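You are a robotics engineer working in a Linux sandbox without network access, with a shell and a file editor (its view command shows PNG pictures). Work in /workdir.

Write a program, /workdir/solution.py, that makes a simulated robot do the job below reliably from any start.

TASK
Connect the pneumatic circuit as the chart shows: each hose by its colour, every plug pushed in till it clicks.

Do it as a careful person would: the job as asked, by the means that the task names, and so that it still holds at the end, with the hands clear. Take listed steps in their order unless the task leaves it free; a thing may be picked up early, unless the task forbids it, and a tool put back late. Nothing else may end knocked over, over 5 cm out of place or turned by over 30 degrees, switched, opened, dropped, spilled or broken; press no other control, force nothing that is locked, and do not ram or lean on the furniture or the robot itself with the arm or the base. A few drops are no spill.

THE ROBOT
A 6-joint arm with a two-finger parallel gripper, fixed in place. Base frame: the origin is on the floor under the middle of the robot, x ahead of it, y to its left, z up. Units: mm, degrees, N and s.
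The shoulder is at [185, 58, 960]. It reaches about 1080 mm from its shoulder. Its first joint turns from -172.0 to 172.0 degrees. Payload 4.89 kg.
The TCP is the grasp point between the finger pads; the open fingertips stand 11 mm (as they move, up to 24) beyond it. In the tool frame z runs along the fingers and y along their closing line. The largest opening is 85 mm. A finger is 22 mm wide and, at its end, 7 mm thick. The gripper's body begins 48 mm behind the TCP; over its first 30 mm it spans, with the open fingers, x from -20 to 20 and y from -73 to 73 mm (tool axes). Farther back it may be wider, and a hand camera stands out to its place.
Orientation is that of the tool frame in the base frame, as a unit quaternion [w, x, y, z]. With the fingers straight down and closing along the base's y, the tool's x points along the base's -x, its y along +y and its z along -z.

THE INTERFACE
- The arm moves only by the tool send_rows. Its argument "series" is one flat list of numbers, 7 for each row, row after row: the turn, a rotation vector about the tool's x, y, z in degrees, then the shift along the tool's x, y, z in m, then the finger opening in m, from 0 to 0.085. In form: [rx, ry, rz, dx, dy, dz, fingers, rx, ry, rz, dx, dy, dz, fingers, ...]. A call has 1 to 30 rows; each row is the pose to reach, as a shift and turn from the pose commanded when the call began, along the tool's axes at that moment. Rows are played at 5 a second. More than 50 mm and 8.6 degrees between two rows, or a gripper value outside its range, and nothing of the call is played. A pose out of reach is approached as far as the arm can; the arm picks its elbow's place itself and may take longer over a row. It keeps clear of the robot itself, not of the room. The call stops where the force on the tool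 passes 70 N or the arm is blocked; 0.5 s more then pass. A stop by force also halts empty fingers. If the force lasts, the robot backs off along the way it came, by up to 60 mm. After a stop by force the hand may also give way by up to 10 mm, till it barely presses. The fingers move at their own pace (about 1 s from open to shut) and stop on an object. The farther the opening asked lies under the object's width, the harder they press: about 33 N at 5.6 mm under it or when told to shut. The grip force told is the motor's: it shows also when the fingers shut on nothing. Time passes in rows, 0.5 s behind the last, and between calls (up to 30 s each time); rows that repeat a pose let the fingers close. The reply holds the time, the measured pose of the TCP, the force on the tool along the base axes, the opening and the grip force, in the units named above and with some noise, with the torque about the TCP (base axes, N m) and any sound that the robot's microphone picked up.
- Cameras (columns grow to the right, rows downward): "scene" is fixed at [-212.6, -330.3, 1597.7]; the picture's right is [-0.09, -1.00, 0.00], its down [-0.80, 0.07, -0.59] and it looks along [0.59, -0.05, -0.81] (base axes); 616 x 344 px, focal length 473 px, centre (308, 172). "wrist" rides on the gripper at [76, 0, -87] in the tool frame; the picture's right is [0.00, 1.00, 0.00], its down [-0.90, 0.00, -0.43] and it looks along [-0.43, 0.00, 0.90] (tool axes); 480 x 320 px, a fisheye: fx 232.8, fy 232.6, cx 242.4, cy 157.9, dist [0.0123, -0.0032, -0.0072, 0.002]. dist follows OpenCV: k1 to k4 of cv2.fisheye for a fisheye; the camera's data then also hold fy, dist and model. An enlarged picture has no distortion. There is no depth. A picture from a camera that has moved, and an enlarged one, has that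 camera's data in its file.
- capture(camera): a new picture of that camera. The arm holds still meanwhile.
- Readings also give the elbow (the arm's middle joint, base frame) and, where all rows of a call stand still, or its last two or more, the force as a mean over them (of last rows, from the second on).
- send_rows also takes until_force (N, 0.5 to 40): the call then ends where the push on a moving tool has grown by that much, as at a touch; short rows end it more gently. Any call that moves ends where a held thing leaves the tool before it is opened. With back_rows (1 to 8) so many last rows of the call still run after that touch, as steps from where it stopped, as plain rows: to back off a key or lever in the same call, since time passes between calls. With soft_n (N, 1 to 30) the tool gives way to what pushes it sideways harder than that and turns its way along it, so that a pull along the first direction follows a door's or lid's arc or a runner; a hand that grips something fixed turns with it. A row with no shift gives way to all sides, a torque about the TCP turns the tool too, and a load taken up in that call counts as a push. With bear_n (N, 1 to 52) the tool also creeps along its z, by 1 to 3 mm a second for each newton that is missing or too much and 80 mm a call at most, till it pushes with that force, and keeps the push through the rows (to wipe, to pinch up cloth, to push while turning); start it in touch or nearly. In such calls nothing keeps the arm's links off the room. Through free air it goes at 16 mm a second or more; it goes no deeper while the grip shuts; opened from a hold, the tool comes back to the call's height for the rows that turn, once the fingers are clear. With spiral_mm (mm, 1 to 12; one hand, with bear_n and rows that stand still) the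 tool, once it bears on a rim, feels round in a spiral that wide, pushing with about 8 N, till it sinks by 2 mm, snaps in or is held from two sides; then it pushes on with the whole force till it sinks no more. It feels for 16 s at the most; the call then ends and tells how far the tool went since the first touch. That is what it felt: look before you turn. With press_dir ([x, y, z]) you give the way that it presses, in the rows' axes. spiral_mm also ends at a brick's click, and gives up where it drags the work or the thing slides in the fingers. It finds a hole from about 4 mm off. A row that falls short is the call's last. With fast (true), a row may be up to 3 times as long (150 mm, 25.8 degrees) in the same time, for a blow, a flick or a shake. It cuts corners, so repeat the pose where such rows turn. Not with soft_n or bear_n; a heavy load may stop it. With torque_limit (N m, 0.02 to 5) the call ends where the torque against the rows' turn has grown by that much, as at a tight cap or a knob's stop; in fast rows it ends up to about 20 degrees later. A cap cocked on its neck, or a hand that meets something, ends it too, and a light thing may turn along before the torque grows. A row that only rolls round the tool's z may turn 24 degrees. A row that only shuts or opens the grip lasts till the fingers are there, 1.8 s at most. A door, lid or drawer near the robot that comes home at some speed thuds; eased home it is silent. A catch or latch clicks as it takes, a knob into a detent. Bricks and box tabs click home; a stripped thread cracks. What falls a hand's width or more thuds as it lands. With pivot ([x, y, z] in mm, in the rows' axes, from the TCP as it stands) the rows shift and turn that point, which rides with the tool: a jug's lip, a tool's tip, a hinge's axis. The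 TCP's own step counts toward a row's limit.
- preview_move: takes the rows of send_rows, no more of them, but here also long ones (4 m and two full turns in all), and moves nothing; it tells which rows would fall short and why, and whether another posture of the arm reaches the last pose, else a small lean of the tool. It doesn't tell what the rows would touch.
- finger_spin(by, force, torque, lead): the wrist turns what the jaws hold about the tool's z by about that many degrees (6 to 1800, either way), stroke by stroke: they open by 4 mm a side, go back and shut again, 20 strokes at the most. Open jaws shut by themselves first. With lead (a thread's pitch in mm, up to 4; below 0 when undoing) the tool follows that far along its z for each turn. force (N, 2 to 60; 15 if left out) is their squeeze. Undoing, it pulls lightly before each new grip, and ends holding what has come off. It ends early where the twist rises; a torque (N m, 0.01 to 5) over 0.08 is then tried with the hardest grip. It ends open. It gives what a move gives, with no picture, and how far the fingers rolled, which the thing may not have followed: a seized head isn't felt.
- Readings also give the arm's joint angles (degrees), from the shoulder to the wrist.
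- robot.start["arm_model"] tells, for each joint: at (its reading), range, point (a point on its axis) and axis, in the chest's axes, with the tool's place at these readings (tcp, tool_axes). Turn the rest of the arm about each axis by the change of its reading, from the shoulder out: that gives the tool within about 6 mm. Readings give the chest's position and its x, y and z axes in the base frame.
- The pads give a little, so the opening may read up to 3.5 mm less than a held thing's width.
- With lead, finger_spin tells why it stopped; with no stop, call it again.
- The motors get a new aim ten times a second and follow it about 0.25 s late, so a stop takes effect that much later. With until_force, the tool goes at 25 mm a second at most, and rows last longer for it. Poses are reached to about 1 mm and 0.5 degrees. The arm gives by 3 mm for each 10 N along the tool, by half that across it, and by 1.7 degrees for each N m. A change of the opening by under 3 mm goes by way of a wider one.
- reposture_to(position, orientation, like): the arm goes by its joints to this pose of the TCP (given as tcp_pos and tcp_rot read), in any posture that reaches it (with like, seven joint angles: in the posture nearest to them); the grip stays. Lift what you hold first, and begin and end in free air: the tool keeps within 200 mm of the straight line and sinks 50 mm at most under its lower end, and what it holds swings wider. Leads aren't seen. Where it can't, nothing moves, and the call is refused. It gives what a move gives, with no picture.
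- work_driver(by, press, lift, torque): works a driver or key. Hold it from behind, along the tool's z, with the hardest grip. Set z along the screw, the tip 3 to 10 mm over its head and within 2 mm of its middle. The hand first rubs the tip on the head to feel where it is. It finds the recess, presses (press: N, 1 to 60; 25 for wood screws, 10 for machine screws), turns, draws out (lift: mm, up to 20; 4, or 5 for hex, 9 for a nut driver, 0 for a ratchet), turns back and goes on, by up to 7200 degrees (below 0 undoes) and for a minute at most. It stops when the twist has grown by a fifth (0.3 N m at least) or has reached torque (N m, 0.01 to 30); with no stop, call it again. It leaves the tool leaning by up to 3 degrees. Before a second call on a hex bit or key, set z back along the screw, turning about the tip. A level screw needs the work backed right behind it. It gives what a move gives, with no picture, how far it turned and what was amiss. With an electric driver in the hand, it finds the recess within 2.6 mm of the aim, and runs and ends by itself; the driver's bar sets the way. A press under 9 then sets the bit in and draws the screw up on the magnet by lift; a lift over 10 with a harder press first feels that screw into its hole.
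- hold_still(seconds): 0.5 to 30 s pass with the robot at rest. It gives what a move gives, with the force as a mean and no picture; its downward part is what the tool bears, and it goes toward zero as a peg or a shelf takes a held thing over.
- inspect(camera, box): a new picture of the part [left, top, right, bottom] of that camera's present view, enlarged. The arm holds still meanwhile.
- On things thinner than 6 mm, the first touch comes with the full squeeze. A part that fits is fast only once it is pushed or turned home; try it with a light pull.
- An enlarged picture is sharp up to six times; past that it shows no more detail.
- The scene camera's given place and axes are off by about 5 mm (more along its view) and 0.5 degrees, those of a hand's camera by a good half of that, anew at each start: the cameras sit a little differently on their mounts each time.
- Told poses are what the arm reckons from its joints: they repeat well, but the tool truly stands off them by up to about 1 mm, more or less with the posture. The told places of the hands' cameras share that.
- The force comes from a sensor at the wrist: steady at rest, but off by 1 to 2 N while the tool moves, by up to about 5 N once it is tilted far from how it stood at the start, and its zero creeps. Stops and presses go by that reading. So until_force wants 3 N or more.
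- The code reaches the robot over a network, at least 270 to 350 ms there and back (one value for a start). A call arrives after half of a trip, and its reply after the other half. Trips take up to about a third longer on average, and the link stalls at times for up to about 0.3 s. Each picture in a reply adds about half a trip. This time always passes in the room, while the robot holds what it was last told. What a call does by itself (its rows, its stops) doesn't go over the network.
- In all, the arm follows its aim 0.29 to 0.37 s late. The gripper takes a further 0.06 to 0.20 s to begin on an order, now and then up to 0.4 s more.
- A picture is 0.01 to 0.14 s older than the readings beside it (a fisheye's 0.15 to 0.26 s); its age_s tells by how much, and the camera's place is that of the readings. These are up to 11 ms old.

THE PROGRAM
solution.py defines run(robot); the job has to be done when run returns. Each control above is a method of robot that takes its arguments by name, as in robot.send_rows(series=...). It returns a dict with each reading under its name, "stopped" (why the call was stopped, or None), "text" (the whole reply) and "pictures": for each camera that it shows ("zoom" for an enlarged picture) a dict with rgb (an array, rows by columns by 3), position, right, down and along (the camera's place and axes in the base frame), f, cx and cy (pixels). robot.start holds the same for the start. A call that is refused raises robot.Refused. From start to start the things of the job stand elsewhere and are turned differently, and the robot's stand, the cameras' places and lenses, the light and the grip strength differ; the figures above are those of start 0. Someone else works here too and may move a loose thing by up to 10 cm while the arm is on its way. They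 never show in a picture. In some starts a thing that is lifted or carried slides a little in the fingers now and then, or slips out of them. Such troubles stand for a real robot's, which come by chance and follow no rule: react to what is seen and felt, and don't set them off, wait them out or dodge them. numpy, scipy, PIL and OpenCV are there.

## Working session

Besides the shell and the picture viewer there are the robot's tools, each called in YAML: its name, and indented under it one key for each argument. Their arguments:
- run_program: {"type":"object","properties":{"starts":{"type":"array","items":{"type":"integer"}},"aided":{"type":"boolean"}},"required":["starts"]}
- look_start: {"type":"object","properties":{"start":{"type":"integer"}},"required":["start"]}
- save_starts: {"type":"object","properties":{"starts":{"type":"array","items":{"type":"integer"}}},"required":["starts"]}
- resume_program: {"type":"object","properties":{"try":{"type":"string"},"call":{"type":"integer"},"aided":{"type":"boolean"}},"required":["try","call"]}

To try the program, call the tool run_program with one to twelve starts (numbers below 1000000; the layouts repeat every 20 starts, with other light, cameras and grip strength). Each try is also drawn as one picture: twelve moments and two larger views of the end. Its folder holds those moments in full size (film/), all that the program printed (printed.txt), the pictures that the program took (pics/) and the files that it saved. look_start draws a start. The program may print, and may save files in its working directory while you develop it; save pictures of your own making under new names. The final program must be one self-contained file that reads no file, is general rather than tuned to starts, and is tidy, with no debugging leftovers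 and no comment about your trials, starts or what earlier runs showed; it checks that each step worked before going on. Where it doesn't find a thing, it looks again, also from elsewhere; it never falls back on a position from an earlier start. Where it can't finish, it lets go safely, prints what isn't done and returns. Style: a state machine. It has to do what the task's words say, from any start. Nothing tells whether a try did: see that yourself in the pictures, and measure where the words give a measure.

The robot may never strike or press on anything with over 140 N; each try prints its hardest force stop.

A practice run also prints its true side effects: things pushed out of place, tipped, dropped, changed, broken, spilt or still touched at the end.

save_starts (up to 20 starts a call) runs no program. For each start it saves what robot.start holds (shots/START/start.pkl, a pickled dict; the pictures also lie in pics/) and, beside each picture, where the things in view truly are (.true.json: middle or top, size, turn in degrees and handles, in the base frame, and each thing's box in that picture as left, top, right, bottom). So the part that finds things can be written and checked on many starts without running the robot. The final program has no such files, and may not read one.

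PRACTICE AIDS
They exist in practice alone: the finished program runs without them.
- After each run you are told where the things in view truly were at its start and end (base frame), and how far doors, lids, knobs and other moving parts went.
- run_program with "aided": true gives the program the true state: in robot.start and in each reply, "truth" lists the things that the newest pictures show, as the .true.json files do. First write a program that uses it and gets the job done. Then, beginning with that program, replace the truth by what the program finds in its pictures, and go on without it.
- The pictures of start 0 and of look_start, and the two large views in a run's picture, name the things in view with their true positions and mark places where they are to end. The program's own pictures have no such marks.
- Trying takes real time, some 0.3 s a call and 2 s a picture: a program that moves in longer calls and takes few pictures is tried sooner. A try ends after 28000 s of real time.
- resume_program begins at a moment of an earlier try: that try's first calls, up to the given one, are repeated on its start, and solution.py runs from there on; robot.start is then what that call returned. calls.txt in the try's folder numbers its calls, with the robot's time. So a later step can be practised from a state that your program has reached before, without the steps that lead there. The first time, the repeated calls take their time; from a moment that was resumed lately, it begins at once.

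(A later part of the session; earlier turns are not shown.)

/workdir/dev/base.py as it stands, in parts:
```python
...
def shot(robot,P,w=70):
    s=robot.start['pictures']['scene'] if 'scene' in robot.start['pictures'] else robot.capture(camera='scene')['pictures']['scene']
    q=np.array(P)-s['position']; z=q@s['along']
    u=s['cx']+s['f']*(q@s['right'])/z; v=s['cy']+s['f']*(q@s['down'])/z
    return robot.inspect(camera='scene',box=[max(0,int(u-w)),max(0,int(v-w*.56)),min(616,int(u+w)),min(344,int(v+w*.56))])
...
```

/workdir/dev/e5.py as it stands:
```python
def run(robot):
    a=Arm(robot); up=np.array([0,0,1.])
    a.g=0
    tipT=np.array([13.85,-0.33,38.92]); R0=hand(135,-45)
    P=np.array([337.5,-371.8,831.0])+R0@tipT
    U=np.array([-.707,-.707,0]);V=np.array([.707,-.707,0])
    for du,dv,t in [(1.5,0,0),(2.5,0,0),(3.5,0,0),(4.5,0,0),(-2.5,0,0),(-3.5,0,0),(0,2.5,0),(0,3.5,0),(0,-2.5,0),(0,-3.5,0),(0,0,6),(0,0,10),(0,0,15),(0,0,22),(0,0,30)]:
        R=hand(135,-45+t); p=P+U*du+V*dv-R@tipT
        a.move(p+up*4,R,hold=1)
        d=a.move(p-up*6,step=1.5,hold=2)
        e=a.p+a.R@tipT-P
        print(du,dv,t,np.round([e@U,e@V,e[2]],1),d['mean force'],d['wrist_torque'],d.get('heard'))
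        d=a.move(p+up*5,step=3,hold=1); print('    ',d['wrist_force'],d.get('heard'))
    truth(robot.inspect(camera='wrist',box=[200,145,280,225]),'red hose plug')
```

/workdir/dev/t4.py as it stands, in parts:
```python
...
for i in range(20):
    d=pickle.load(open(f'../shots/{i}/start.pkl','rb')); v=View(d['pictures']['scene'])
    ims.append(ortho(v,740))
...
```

View /workdir/pics/m.png

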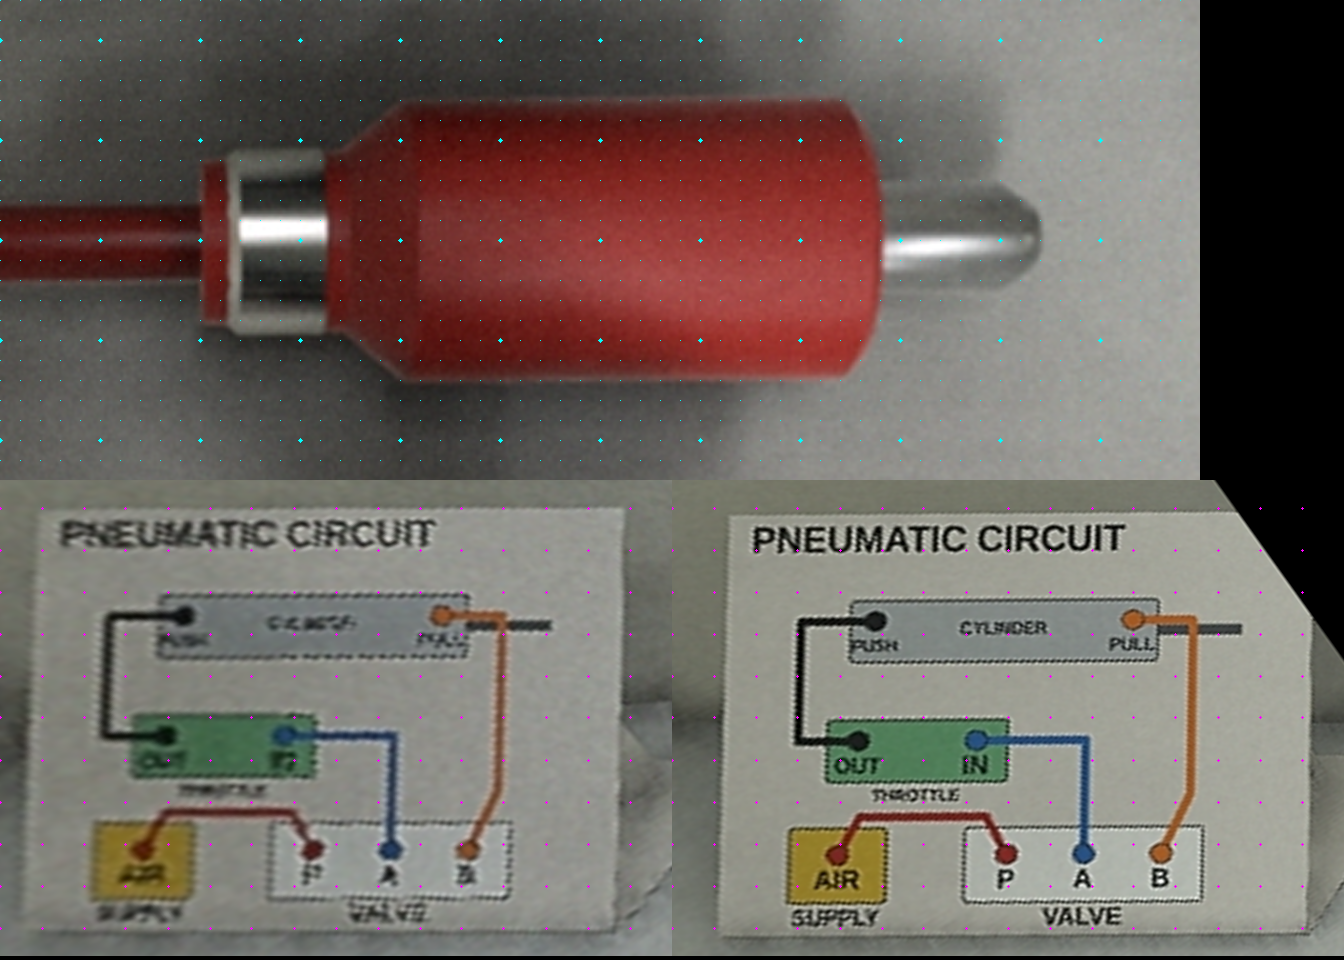

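```bash
cd /workdir/dev; cat > p1_core.py <<'EOF'
"""Connects the hoses of a pneumatic training board as its chart shows.

Lengths are in mm, angles in degrees. Once the board is found, all places are in the board's
frame: origin on the table under the AIR port, x along the valve, y toward the chart, z up.
"""
import itertools
from dataclasses import dataclass

import cv2
import numpy as np
from scipy.ndimage import map_coordinates
from scipy.optimize import least_squares
from scipy.spatial import cKDTree
from scipy.spatial.transform import Rotation

UP = np.array([0.0, 0.0, 1.0])
FRONT = -90.0  # heading from the board toward the table's front edge

# The training board and its bench.
PORTS = {name: np.array(place, float) for name, place in {
    "AIR": (0, 0, 54), "P": (120, 0, 54), "A": (175, 0, 54), "B": (230, 0, 54),
    "OUT": (13, 90, 54), "IN": (97, 90, 54), "PUSH": (23, 185, 64), "PULL": (207, 185, 64)}.items()}
PORT_PLACES = np.array(list(PORTS.values()))
RING_RADIUS = 8.45
BOXES = np.array([
    [(-65, -75, 0), (315, 225, 20)],  # plate
    [(-34, -37, 20), (37, 23, 54)],  # supply
    [(91, -37, 20), (259, 23, 54)],  # valve
    [(259, -19, 25), (284, 5, 49)],  # valve button
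    [(-9, 58, 20), (119, 106, 54)],  # throttle
    [(46, 77, 54), (64, 95, 72)],  # throttle knob
    [(5, 150, 20), (225, 200, 64)],  # cylinder
    [(225, 164, 30), (302, 186, 52)],  # piston rod
    [(585, -95, 0), (800, 300, 52)],  # wash tub
], float)
TABLE_LEFT, TABLE_RIGHT, TABLE_FRONT, TABLE_BACK = -320.0, 585.0, -130.0, 450.0
WALL = -340.0

CAMERA = np.array([76.0, 0.0, -87.0])  # in the tool frame
CLEAR_SIGHT = np.array([-0.139, 0.0, 0.990])  # middle of the view that the fingers leave free


class Setback(Exception):
    """A step did not work; the state machine recovers and looks again."""


# ---------------------------------------------------------------- geometry

def norm(v):
    return np.linalg.norm(v, axis=-1)


def unit(v):
    v = np.asarray(v, float)
    return v / np.maximum(norm(v), 1e-9)[..., None]


def level(heading):
    """The horizontal unit vector of a heading."""
    a = np.radians(heading)
    return np.stack([np.cos(a), np.sin(a), np.zeros_like(a)], -1)


def heading_of(v):
    return np.degrees(np.arctan2(v[..., 1], v[..., 0]))


def wrap(angle):
    return (angle + 180.0) % 360.0 - 180.0


def turn(rotvec):
    return Rotation.from_rotvec(rotvec, degrees=True).as_matrix()


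def angle_between(a, b):
    return np.degrees(np.arccos(np.clip((unit(a) * unit(b)).sum(-1), -1, 1)))


def ramp(x, zero, one):
    return np.clip((x - zero) / (one - zero), 0.0, 1.0)


def attitude(heading, pitch=0.0, roll=0.0):
    """Tool axes: fingers down, camera toward the heading, then fingers swung toward it by pitch."""
    heading, pitch, roll = np.broadcast_arrays(heading, pitch, roll)
    swing = turn(np.stack([roll, -pitch, 0 * roll], -1))
    return turn(heading[..., None] * UP) @ swing @ np.diag([1.0, -1.0, -1.0])


def attitude_angles(axes):
    """The inverse of attitude."""
    swing = unit(np.cross(-UP, axes[:, 2])) * angle_between(-UP, axes[:, 2])
    heading = heading_of(turn(-swing) @ axes[:, 0])
    local = turn(-heading * UP) @ swing
    return np.array([heading, -local[1], local[0]])


def viewpoint(target, eye, heading):
    """The tool pose that has its camera at the eye and the target clear of the fingers."""
    sight = unit(np.subtract(target, eye))
    axes = attitude(heading)
    now = axes @ CLEAR_SIGHT
    axes = turn(unit(np.cross(now, sight)) * angle_between(now, sight)) @ axes
    return eye - axes @ CAMERA, axes


def box_distance(points, low, high):
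    beyond = np.maximum(low - points, points - high)
    return norm(np.maximum(beyond, 0)) + np.minimum(beyond.max(-1), 0)


def ground_height(points):
    """Height of the table or the part of the board under each point."""
    xy = np.asarray(points)[..., None, :2]
    over = ((xy >= BOXES[:, 0, :2]) & (xy <= BOXES[:, 1, :2])).all(-1)
    return (over * BOXES[:, 1, 2]).max(-1)


def free_run(origin, directions):
    """How far rays go before they meet the board or the table."""
    d = np.where(np.abs(directions) < 1e-9, 1e-9, directions)
    run = np.where(d[..., 2] < 0, -origin[2] / d[..., 2], 1e5)
    for low, high in BOXES:
        a, b = (low - origin) / d, (high - origin) / d
        near, far = np.minimum(a, b).max(-1), np.maximum(a, b).min(-1)
        run = np.where((near < far) & (near > 0), np.minimum(run, near), run)
    return run


# ---------------------------------------------------------------- arm

class Arm:
    """Kinematics and motion of the arm in a chosen upright frame."""

    def __init__(self, robot):
        self.robot = robot
        self.origin, self.yaw = np.zeros(3), 0.0
        self.camera_error = np.zeros(6)
        model = robot.start["arm_model"]
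        points, sideways = np.array(model["point"]), np.array(model["axis"][1])
        flat = points - np.outer(points @ sideways, sideways)
        self.shoulder = points[0] + robot.start["chest position"]
        self.upper, self.fore = norm(flat[3] - flat[1]), norm(flat[4] - flat[3])
        self.offsets = (points - points[0]) @ sideways
        self.neck, self.reach = norm(points[6] - points[5]), norm(model["tcp"] - points[6])
        self.limits = np.delete(np.array(model["range"]), 2, 0)
        self.jaws = 85.0
        self.note(robot.start)
        self.aim = self.pos, self.axes

    def note(self, reply):
        self.reply = reply
        w, x, y, z = reply["tcp_rot"]
        back = turn(-self.yaw * UP)
        self.pos = back @ (reply["tcp_pos"] - self.origin)
        self.axes = back @ Rotation.from_quat([x, y, z, w]).as_matrix()
        self.force = back @ reply.get("mean force", reply["wrist_force"])
        self.opening = reply["opening"]

    def shift_frame(self, origin, yaw):
        """Goes over to a frame that is given in the present one."""
        back = turn(-yaw * UP)
        self.origin = self.origin + turn(self.yaw * UP) @ origin
        self.yaw += yaw
        self.shoulder = back @ (self.shoulder - origin)
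        self.aim = back @ (self.aim[0] - origin), back @ self.aim[1]
        self.note(self.reply)

    def solve(self, pos, axes):
        """Joint angles (NaN out of reach) and the links as (start, end, radius), for many poses."""
        z = axes[..., 2]
        wrist = pos - self.reach * z
        out = wrist - self.shoulder
        with np.errstate(invalid="ignore"):
            bearing = heading_of(out) - np.degrees(np.arcsin(self.offsets[6] / norm(out[..., :2])))
            ahead, side = level(bearing), level(bearing + 90)
            neck = unit(np.cross(z, side))
            knee = wrist - self.neck * neck
            far, high = ((knee - self.shoulder) * ahead).sum(-1), (knee - self.shoulder)[..., 2]
            bend = np.arccos((far ** 2 + high ** 2 - self.upper ** 2 - self.fore ** 2)
                             / (2 * self.upper * self.fore))
        lean = np.arctan2(far, high) - np.arctan2(self.fore * np.sin(bend), self.upper + self.fore * np.cos(bend))
        nod = lean + bend + np.arctan2(neck[..., 2], (neck * ahead).sum(-1))
        roll = np.arctan2(-(axes[..., 1] * neck).sum(-1), -(axes[..., 0] * neck).sum(-1))
        joints = np.stack([wrap(bearing + self.yaw), *np.degrees([lean, bend, nod]),
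                           angle_between(z, side), -np.degrees(roll)], -1)
        top = self.shoulder + self.upper * (np.sin(lean)[..., None] * ahead + np.cos(lean)[..., None] * UP)
        cuff = knee + (self.offsets[4] - self.offsets[6]) * side
        links = {
            "wrist 3": (wrist + 100 * z, wrist - 20 * z, 43),
            "wrist 2": (wrist, knee - 20 * neck, 43),
            "wrist 1": (knee, cuff - 20 * side, 43),
            "forearm": (cuff, top + self.offsets[3] * side, 45),
            "upper arm": (self.shoulder + self.offsets[1] * side, top + self.offsets[1] * side, 60),
        }
        return joints, links

    def ease(self, pos, axes):
        """How far poses are from the joints' stops and from folding onto the arm; under 0 is too near."""
        joints, links = self.solve(pos, axes)
        spare = np.minimum(joints - self.limits[:, 0], self.limits[:, 1] - joints).min(-1) - 3
        spare = np.minimum(spare, joints[..., 2] - 15)
        upper = np.linspace(*links["upper arm"][:2], 8, axis=-2)
        for name in ("wrist 3", "wrist 2"):
            balls = np.linspace(*links[name][:2], 3, axis=-2)
            gap = norm(balls[..., None, :] - upper[..., None, :, :]).min((-1, -2))
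            spare = np.minimum(spare, (gap - 135) / 3)
        return np.nan_to_num(spare, nan=-100.0)

    def angles(self, pos, axes):
        """Heading, pitch and roll of a pose, the heading unwound as the last joint has it."""
        angles = attitude_angles(axes)
        joints, _ = self.solve(pos, axes)
        wound = np.nan_to_num(joints[0] - self.yaw - joints[5] + 180)
        angles[0] = wound + wrap(angles[0] - wound)
        return angles

    def route(self, poses, pace=44.0, blend=2):
        """Rows from the present aim through the poses; blend rows are averaged to soften the corners."""
        knots = [np.r_[pos, self.angles(pos, axes)] for pos, axes in [self.aim, *poses]]
        rows = [knots[0]] * (blend - 1)
        for a, b in zip(knots, knots[1:]):
            swing = abs(b[3] - a[3]) * 0.25 + norm(b[3:] - a[3:])
            count = int(max(norm(b[:3] - a[:3]) / pace, swing / 8.0)) + 1
            rows += list(np.linspace(a, b, count + 1)[1:])
        rows = np.array(rows + [knots[-1]] * (blend - 1))
        rows = np.lib.stride_tricks.sliding_window_view(rows, blend, axis=0).mean(-1)
        return rows[:, :3], attitude(*rows[:, 3:].T)

    def play(self, places, attitudes, jaws=None, **guards):
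        """Sends rows. Returns whether a guard ended them early; any other stop is a setback."""
        self.jaws = self.jaws if jaws is None else jaws
        for first in range(0, len(places), 30):
            pos, axes = places[first:first + 30], attitudes[first:first + 30]
            start, frame = self.aim
            rows = np.column_stack([Rotation.from_matrix(frame.T @ axes).as_rotvec(degrees=True),
                                    (pos - start) @ frame / 1000, np.full(len(pos), self.jaws / 1000)])
            self.note(self.robot.send_rows(series=rows.ravel().tolist(), **guards))
            self.aim = pos[-1], axes[-1]
            short = "approached as far as" in self.reply["text"]
            if self.reply["stopped"] or short:
                self.aim = self.pos, self.axes
                if short or not guards:
                    raise Setback(f"a move ended early ({self.reply['stopped'] or 'out of reach'})")
                return True
        return False

    def slide(self, goal, pace=25.0, rest=0, jaws=None, **guards):
        """Goes straight to the goal without turning, and stays there for rest rows."""
        start, axes = self.aim
        places = np.linspace(start, goal, int(norm(goal - start) / pace) + 2)[1:]
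        places = np.vstack([places, np.tile(goal, (rest, 1))])
        return self.play(places, np.tile(axes, (len(places), 1, 1)), jaws, **guards)

    def view(self, picture, camera="wrist"):
        return View(picture, self.origin, self.yaw, self.camera_error if camera == "wrist" else np.zeros(6))

    def capture(self, camera="wrist"):
        return self.view(self.robot.capture(camera=camera)["pictures"][camera], camera)

    def enlarge(self, camera, pixel, half):
        height, width = self.robot.start["pictures"][camera]["rgb"].shape[:2]
        half = min(half, height / 2 - 1)
        x, y = np.clip(pixel, half, [width - half, height - half])
        box = [int(round(v)) for v in (x - half, y - half, x + half, y + half)]
        return self.view(self.robot.inspect(camera=camera, box=box)["pictures"]["zoom"], camera)

    def zoom(self, target, radius):
        """An enlarged wrist picture of what lies within the radius of the target."""
        lens = self.view(self.robot.start["pictures"]["wrist"])
        local = self.axes.T @ (target - self.pos) - CAMERA
        pixel = lens.pixels(np.array([[0, 1, 0], [-0.903, 0, -0.429], [-0.429, 0, 0.903]]) @ local)
        return self.enlarge("wrist", pixel, max(36.0, lens.focal[0] * np.arctan(radius / norm(local))))


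# ---------------------------------------------------------------- pictures

COLOURS = ("orange", "black", "blue", "red")
HUES = {"red": (-4, 17), "orange": (23.5, 10.5), "yellow": (47, 13), "green": (130, 25), "blue": (215, 25)}


class View:
    """A picture with its camera, in the arm's present frame."""

    def __init__(self, picture, origin, yaw, error):
        back = turn(-yaw * UP)
        left, _, right = np.linalg.svd(np.column_stack([picture[k] for k in ("right", "down", "along")]))
        axes = back @ left @ right
        self.pos = back @ (picture["position"] - origin) + axes @ error[:3]
        self.axes = axes @ turn(error[3:])
        self.focal = np.array([picture["f"], picture.get("fy", picture["f"])])
        self.centre = np.array([picture["cx"], picture["cy"]]) - 0.5
        self.bulge = picture.get("dist")
        self.rgb = picture["rgb"]
        self.maps = {}

    def bent(self, angle):
        return 1 + sum(k * angle ** (2 * n + 2) for n, k in enumerate(self.bulge))

    def pixels(self, local):
        if self.bulge is None:
            return local[..., :2] / np.maximum(local[..., 2:], 1e-3) * self.focal + self.centre
        off = norm(local[..., :2]) + 1e-9
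        angle = np.arctan2(off, local[..., 2])
        return local[..., :2] * (angle * self.bent(angle) / off)[..., None] * self.focal + self.centre

    def project(self, points):
        return self.pixels((points - self.pos) @ self.axes)

    def rays(self, pixels):
        xy = (np.asarray(pixels, float) - self.centre) / self.focal
        if self.bulge is not None:
            off = norm(xy) + 1e-9
            angle = off / self.bent(off / self.bent(off))
            xy = xy * (np.tan(angle) / off)[..., None]
        return unit(np.concatenate([xy, np.ones_like(xy[..., :1])], -1)) @ self.axes.T

    def on_level(self, pixels, height):
        rays = self.rays(pixels)
        return self.pos + rays * ((height - self.pos[2]) / rays[..., 2])[..., None]

    def scale(self, point):
        """Pixels per mm at a point."""
        offset = point - self.pos
        return self.focal[0] / (offset @ self.axes[:, 2] if self.bulge is None else norm(offset))

    def contains(self, pixels, border=2):
        return ((pixels >= border) & (pixels < np.array(self.rgb.shape[1::-1]) - border)).all(-1)

    def balanced(self):
        """The picture, smoothed, with its grey surfaces made neutral and of brightness 1."""
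        if "balanced" not in self.maps:
            image = cv2.GaussianBlur(self.rgb.astype(np.float32), (0, 0), 0.7)
            some = image[::4, ::4].reshape(-1, 3)
            top = some.max(1)
            grey = some[(np.ptp(some, axis=1) < 0.36 * top) & (top > 0.4 * np.percentile(top, 85)) & (top < 245)]
            self.maps["balanced"] = image / (np.median(grey, 0) if len(grey) > 50 else 128.0)
        return self.maps["balanced"]

    def tint(self, colour):
        """The saturation of each pixel that has the colour's hue."""
        if colour not in self.maps:
            hue, saturation, value = cv2.split(cv2.cvtColor(self.balanced(), cv2.COLOR_RGB2HSV))
            middle, spread = HUES[colour]
            near = ramp(np.abs(wrap(hue - middle)), spread + 1.5, spread - 1.5)
            self.maps[colour] = near * saturation * value / (value + 0.08)
        return self.maps[colour]

    def darkness(self, width):
        """How much darker each pixel is than what lies around things up to that width in pixels."""
        value = self.balanced().max(-1)
        return 1 - (value + 0.02) / (cv2.morphologyEx(value, cv2.MORPH_CLOSE, disc(width)) + 0.02)

    def likeness(self, colour, scale):
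        """0 to 1: how much each pixel looks like a plug or a dot of the colour."""
        if colour == "black":
            return ramp(self.darkness(30 * scale), 0.3, 0.65) * ramp(self.balanced().max(-1), 0.62, 0.42)
        return ramp(self.tint(colour), 0.15, 0.5)


def disc(diameter):
    size = int(diameter) // 2 * 2 + 1
    return cv2.getStructuringElement(cv2.MORPH_ELLIPSE, (size, size))


def sample(image, pixels):
    return map_coordinates(image, [pixels[..., 1], pixels[..., 0]], order=1, mode="nearest")


def blobs(mask, least=1, most=np.inf):
    """Middles and areas of a mask's patches, the largest first."""
    _, _, stats, middles = cv2.connectedComponentsWithStats(mask.astype(np.uint8))
    areas = stats[1:, cv2.CC_STAT_AREA]
    keep = [k for k in np.argsort(-areas) if least <= areas[k] <= most]
    return middles[1:][keep], areas[keep]


def find_rings(view):
    """Pixels of the middles of all whole blue rings."""
    outlines, nesting = cv2.findContours((view.tint("blue") > 0.25).astype(np.uint8),
                                         cv2.RETR_CCOMP, cv2.CHAIN_APPROX_NONE)
    found = []
    for k, outline in enumerate(outlines):
        if nesting[0, k, 3] < 0 and len(outline) > 14:
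            middle, (a, b), _ = cv2.fitEllipse(outline)
            if min(a, b) > 0.4 * max(a, b) and abs(cv2.contourArea(outline) / (np.pi * a * b / 4) - 1) < 0.08:
                found.append((-a * b, *middle))
    return np.array(sorted(found)[:20]).reshape(-1, 3)[:, 1:]


def placed(model, pose):
    """Model points moved by a pose (x, y, z, yaw)."""
    return model @ turn(pose[3] * UP).T + pose[:3]


def match_pattern(view, pixels, model, heights, slack):
    """The upright pose that puts most model points on marks in the picture, and their count."""
    best = (0.0, 0, None)
    if len(pixels) < 4:
        return None, 0
    shape = model[:, 0] + 1j * model[:, 1]
    first, second = np.triu_indices(len(model), 1)
    sides = shape[second] - shape[first]
    for height in heights:
        spots = view.on_level(pixels[None], height + model[:, 2:])
        spots = spots[..., 0] + 1j * spots[..., 1]
        seen = spots[second][:, None, :] - spots[first][:, :, None]
        fits = (np.abs(np.abs(seen) - np.abs(sides)[:, None, None]) < slack / 2) & (np.abs(seen) > 150)
        pair, a, b = np.nonzero(fits)
        if len(pair) == 0:
            continue
        spin = np.exp(1j * np.angle(seen[pair, a, b] / sides[pair]))
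        shift = spots[first[pair], a] - spin * shape[first[pair]]
        miss = np.abs((shift[:, None] + spin[:, None] * shape)[..., None] - spots).min(-1)
        score = np.maximum(0, 1 - (miss / slack) ** 2).sum(1)
        k = score.argmax()
        if score[k] > best[0]:
            pose = np.array([shift[k].real, shift[k].imag, height, np.degrees(np.angle(spin[k]))])
            best = (score[k], int((miss[k] < slack).sum()), pose)
    return best[2], best[1]


def board_pose(view):
    """The pose of the board if the picture shows the pattern of its ports."""
    heights = np.arange(view.pos[2] - 1400, view.pos[2] - 150, 8.0)
    pose, count = match_pattern(view, find_rings(view), PORT_PLACES, heights, 7.0)
    if count < 6:
        return None
    beside_air = placed(PORTS["AIR"] + 18 * level(np.array([0.0, 90.0, 180.0])), pose)
    return pose if sample(view.tint("yellow"), view.project(beside_air)).mean() > 0.2 else None


def board_hints(view):
    """Pixels and sizes of green patches with a yellow one beside them, as throttle and supply are."""
    greens, green_areas = blobs(view.tint("green") > 0.3, 20)
    yellows, yellow_areas = blobs(view.tint("yellow") > 0.45, 12)
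    hints = []
    for green, area in zip(greens[:6], green_areas):
        if ((norm(yellows - green) < 3.5 * np.sqrt(area)) & (yellow_areas < 4 * area)).any():
            hints.append((green, 3.5 * np.sqrt(area)))
    return hints


def fit_board(views):
    """The board's pose and the camera's mounting error that best explain the rings in the views."""
    sightings = []
    for view in views:
        rings = find_rings(view)
        pose, count = match_pattern(view, rings, PORT_PLACES, np.arange(-48.0, 49, 6), 6.0)
        if count >= 4:
            ports = placed(PORT_PLACES, pose)
            gaps = norm(view.project(ports)[:, None] - rings) / view.scale(ports)[:, None]
            whole = gaps.min(1) < 5
            sightings.append((view, PORT_PLACES[whole], rings[gaps.argmin(1)[whole]]))
    if not sightings:
        raise Setback("the board's ports are not in view")

    def misfit(x):
        parts = [view.pixels(((placed(ports, x[:4]) - view.pos) @ view.axes - x[4:7]) @ turn(x[7:])) - rings
                 for view, ports, rings in sightings]
        return np.r_[np.concatenate(parts).ravel(), 0.1 * x[4:7], x[7:]]

    fit = least_squares(misfit, np.zeros(10), loss="soft_l1", f_scale=0.5)
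    if np.median(np.abs(fit.fun)) > 1.0:
        raise Setback("the ports in view do not fit the board")
    return fit.x[:4], fit.x[4:], len(sightings)
EOF
cat > t6.py <<'EOF'
exec(open('p1_core.py').read())
import pickle,time
np.set_printoptions(precision=1,suppress=True,linewidth=200)
class R: pass
r=R(); r.start=pickle.load(open('../shots/18/start.pkl','rb')); a=Arm(r)
print(a.upper,a.fore,a.offsets,a.neck,a.reach)
for k in range(10):
    d=pickle.load(open(f'../runs/004_start18/p{k}.pkl','rb')); a.note(d)
    print(a.solve(a.pos,a.axes)[0],d['joint angles'],a.angles(a.pos,a.axes),a.ease(a.pos,a.axes))
print(attitude_angles(attitude(100,30,-20)))
for i in range(20):
    r.start=pickle.load(open(f'../shots/{i}/start.pkl','rb')); a=Arm(r); t=time.time()
    s,w=[a.view(r.start['pictures'][c],c) for c in('scene','wrist')]
    print(i,board_pose(s),board_pose(w),[(g.round(),round(h)) for g,h in board_hints(s)],round(time.time()-t,2))
EOF
python3 t6.py
```

```text
424.9904347663318 391.9854326923368 [  0. 138. 138.   7.   7. 134. 134.] 141.40314706540306 142.10017593233306
[-58.5  21.8  91.9  89.   95.9 -12.4] [-57.7, 29.6, 0.0, 69.1, 73.9, 95.5, -11.6] [135.2  25.4   0.1] 69.06257612553676
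[-62.5   8.7 123.6 132.2  89.9 -17.6] [-62.5, 5.5, 0.0, 109.6, 115.1, 89.9, -17.6] [135.1   0.   -0.1] 37.42838915755783
[-67.8  16.4 145.2 184.6  80.5 -20.8] [-70.7, -5.1, 0.0, 140.7, 158.1, 79.4, -23.6] [135.  -24.8  -0.2] 15.793518928137445
[-78.1   9.9 132.7 146.9  70.4 -77.5] [-82.5, 1.4, 0.0, 122.3, 126.4, 70.2, -82.1] [180.1 -20.    0. ] 28.321635895260385
[ -79.7   20.5  107.   112.4   69.7 -127.4] [-83.0, 21.7, 0.0, 91.4, 96.9, 70.6, -130.7] [224.9 -25.1  -0.2] 44.60850397870115
[-51.7  14.1 113.9 131.1 114.6 -97.1] [-47.4, 13.2, 0.0, 98.8, 113.1, 114.8, -92.5] [224.8  24.8   0.2] 47.14470288510512
[ -59.4   13.1  118.1  144.5   97.5 -150.3] [-58.0, 7.3, 0.0, 106.7, 127.1, 97.8, -148.9] [270.   15.2   0.2] 21.699476123744773
[-52.3  11.4 131.8 155.   99.1  36.7] [-50.3, 2.3, 0.0, 121.1, 134.9, 99.5, 38.8] [ 90.  -14.9   0.1] 29.21910752865233
[-39.6  21.2 111.8 130.3 115.1  96.2] [-35.5, 20.3, 0.0, 96.6, 112.4, 114.8, 100.7] [ 44.8 -25.2   0. ] 49.189597269047994
[-69.5  12.4 110.  111.4  67.4  63.2] [-73.3, 13.7, 0.0, 94.5, 95.7, 68.2, 59.2] [45. 25.  0.] 51.018067752752486
[100.  30. -20.]
0 [ 476.7 -275.4  741.7 -135. ] [ 468.1 -268.1  741.3 -135.1] [(array([302., 135.]), 96), (array([332.,  37.]), 48)] 0.11
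1 None [ 540.5 -262.1  738.4 -134.7] [(array([310., 140.]), 68), (array([393., 110.]), 52)] 0.06
2 None [ 506.7 -296.6  741.4 -135.3] [(array([326., 146.]), 71), (array([421.,  91.]), 61)] 0.12
3 None None [(array([183., 117.]), 53), (array([265., 169.]), 51)] 0.04
4 None None [(array([307., 154.]), 60), (array([393., 122.]), 41)] 0.03
5 None None [(array([311., 176.]), 64), (array([395., 141.]), 50)] 0.05
6 None [ 466.5 -262.1  747.1 -135.1] [(array([304., 151.]), 84), (array([390.,  90.]), 54)] 0.08
7 None None [(array([399., 110.]), 51), (array([312., 158.]), 47)] 0.04
8 None [ 612.7 -192.9  740.4 -135. ] [(array([307., 154.]), 45), (array([404., 104.]), 42)] 0.06
9 None None [(array([319., 147.]), 65), (array([390.,  63.]), 48)] 0.03
10 None None [(array([299., 156.]), 73), (array([288.,  38.]), 60)] 0.05
11 [ 445.7 -295.6  743.5 -135. ] None [(array([278., 150.]), 88), (array([208.,  48.]), 69)] 0.06
12 None [ 579.6 -233.2  732.1 -135.3] [(array([317., 137.]), 83), (array([407.,  81.]), 52)] 0.09
13 None [ 434.4 -301.1  739.7 -135.3] [(array([317., 156.]), 58), (array([404., 132.]), 47)] 0.07
14 None None [(array([318., 156.]), 47), (array([393.,  93.]), 41)] 0.07
15 None None [(array([285., 164.]), 74), (array([239.,  40.]), 70)] 0.09
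16 None [ 468.7 -262.1  731.8 -134.7] [(array([314., 171.]), 55), (array([360., 128.]), 37)] 0.08
17 None [ 503.4 -299.4  736.9 -134.8] [(array([314., 168.]), 68), (array([377., 104.]), 41)] 0.06
18 None [ 435.  -300.3  737.1 -135. ] [(array([399., 109.]), 47), (array([307., 156.]), 47), (array([318., 170.]), 46)] 0.06
19 None [ 542.8 -194.5  741.8 -135.3] [(array([315., 155.]), 66), (array([384.,  99.]), 41)] 0.07
```

```bash
cd /workdir/dev; python3 - <<'EOF'
s=open('p1_core.py').read()
s=s.replace('''self.neck, self.reach = norm(points[6] - points[5]), norm(model["tcp"] - points[6])''','''self.neck, self.reach = model["axis"][5:] @ (model["tcp"] - points[5])''')
open('p1_core.py','w').write(s)
EOF
python3 t6.py | head -12
cat > hooks.py <<'EOF'


# ---- development hooks
import pickle as _pk, time as _time
class _Rec:
    def __init__(s, robot):
        s._r=robot; s.start=robot.start; s.Refused=robot.Refused; s.log=[]
    def __getattr__(s,n):
        f=getattr(s._r,n)
        def g(**kw):
            d=f(**kw); s.log.append((n,kw,d)); return d
        return g
_run=run
def run(robot):
    global _REC
    _REC=r=_Rec(robot)
    try: _run(r)
    finally:
        import zlib
        open('log.pkl','wb').write(_pk.dumps((robot.start,r.log)))
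EOF
cat > e6.py <<'EOF'
def run(robot):
    arm=Arm(robot); pose=None
    views={c:arm.view(robot.start['pictures'][c],c) for c in('wrist','scene')}
    for c,v in views.items():
        if pose is None: pose=board_pose(v)
    for c in ('scene','wrist'):
        for px,h in board_hints(views[c]):
            if pose is None: pose=board_pose(arm.enlarge(c,px,h))
    print(pose)
    arm.shift_frame(pose[:3],pose[3])
    def go(t,e,h,j=None):
        p,R=viewpoint(np.array(t,float),np.array(e,float),h)
        P,A=arm.route([(p,R)]); print(arm.ease(P,A).min().round(),end=' ')
        arm.play(P,A,j)
    mid=np.array([115,90,54.])
    go((265,90,0),(400,150,450),FRONT); arm.capture(); arm.zoom(mid,140)
    go((170,50,0),(220,-50,450),FRONT); arm.capture()
    go((80,90,0),(30,150,450),FRONT); arm.capture()
    go((-10,50,0),(-150,-50,450),FRONT); arm.capture(); arm.zoom(mid,140)
    go((100,330,100),(100,-40,400),FRONT); arm.capture(); arm.zoom(np.array([100,340,120.]),270); arm.zoom(mid,140)
    m2=np.array([65,55,54.])
    go(m2,(65,-100,200),FRONT); arm.zoom(m2,110)
    go(m2,(-30,45,260),FRONT-75); arm.zoom(m2,110)
    go(m2,(160,45,260),FRONT+75); arm.zoom(m2,110)
    go((420,20,0),(370,0,280),FRONT); arm.zoom(np.array([420,20,0.]),125)
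    go((420,20,0),(480,0,280),FRONT); arm.zoom(np.array([420,20,0.]),125)
    arm.slide(arm.aim[0],jaws=30); arm.zoom(arm.pos+arm.axes@[0,0,24],30)
EOF
cat p1_core.py e6.py hooks.py > ../solution.py
```

```text
424.9904347663318 391.9854326923368 [  0. 138. 138.   7.   7. 134. 134.] -99.97607999999998 242.01396000000003
[-57.6  67.5  13.2  55.9  95.6 -11.6] [-57.7, 29.6, 0.0, 69.1, 73.9, 95.5, -11.6] [135.2  25.4   0.1] -1.7614146768243675
[-62.6  31.   75.  106.   89.9 -17.6] [-62.5, 5.5, 0.0, 109.6, 115.1, 89.9, -17.6] [135.1   0.   -0.1] 51.8368383864616
[-70.6  11.2 109.  142.7  79.4 -23.5] [-70.7, -5.1, 0.0, 140.7, 158.1, 79.4, -23.6] [135.  -24.8  -0.2] 47.398994252375985
[-82.5  25.3  90.  118.   70.1 -82.1] [-82.5, 1.4, 0.0, 122.3, 126.4, 70.2, -82.1] [180.1 -20.    0. ] 53.88643309190682
[ -83.    50.4   52.2   86.4   70.6 -130.7] [-83.0, 21.7, 0.0, 91.4, 96.9, 70.6, -130.7] [224.9 -25.1  -0.2] 37.23692025031883
[-47.4  39.8  58.2  99.2 114.8 -92.4] [-47.4, 13.2, 0.0, 98.8, 113.1, 114.8, -92.5] [224.8  24.8   0.2] 43.19311358166717
[ -58.    31.    67.3  111.4   97.8 -148.9] [-58.0, 7.3, 0.0, 106.7, 127.1, 97.8, -148.9] [270.   15.2   0.2] 23.135309200170013
[-50.3  24.1  86.7 122.3  99.5  38.8] [-50.3, 2.3, 0.0, 121.1, 134.9, 99.5, 38.8] [ 90.  -14.9   0.1] 54.746379612975545
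[-35.5  47.5  54.6  97.6 114.8 100.7] [-35.5, 20.3, 0.0, 96.6, 112.4, 114.8, 100.7] [ 44.8 -25.2   0. ] 39.640055384851344
[-73.3  41.8  58.5  87.8  68.2  59.2] [-73.3, 13.7, 0.0, 94.5, 95.7, 68.2, 59.2] [45. 25.  0.] 43.54880356796007
[100.  30. -20.]
```

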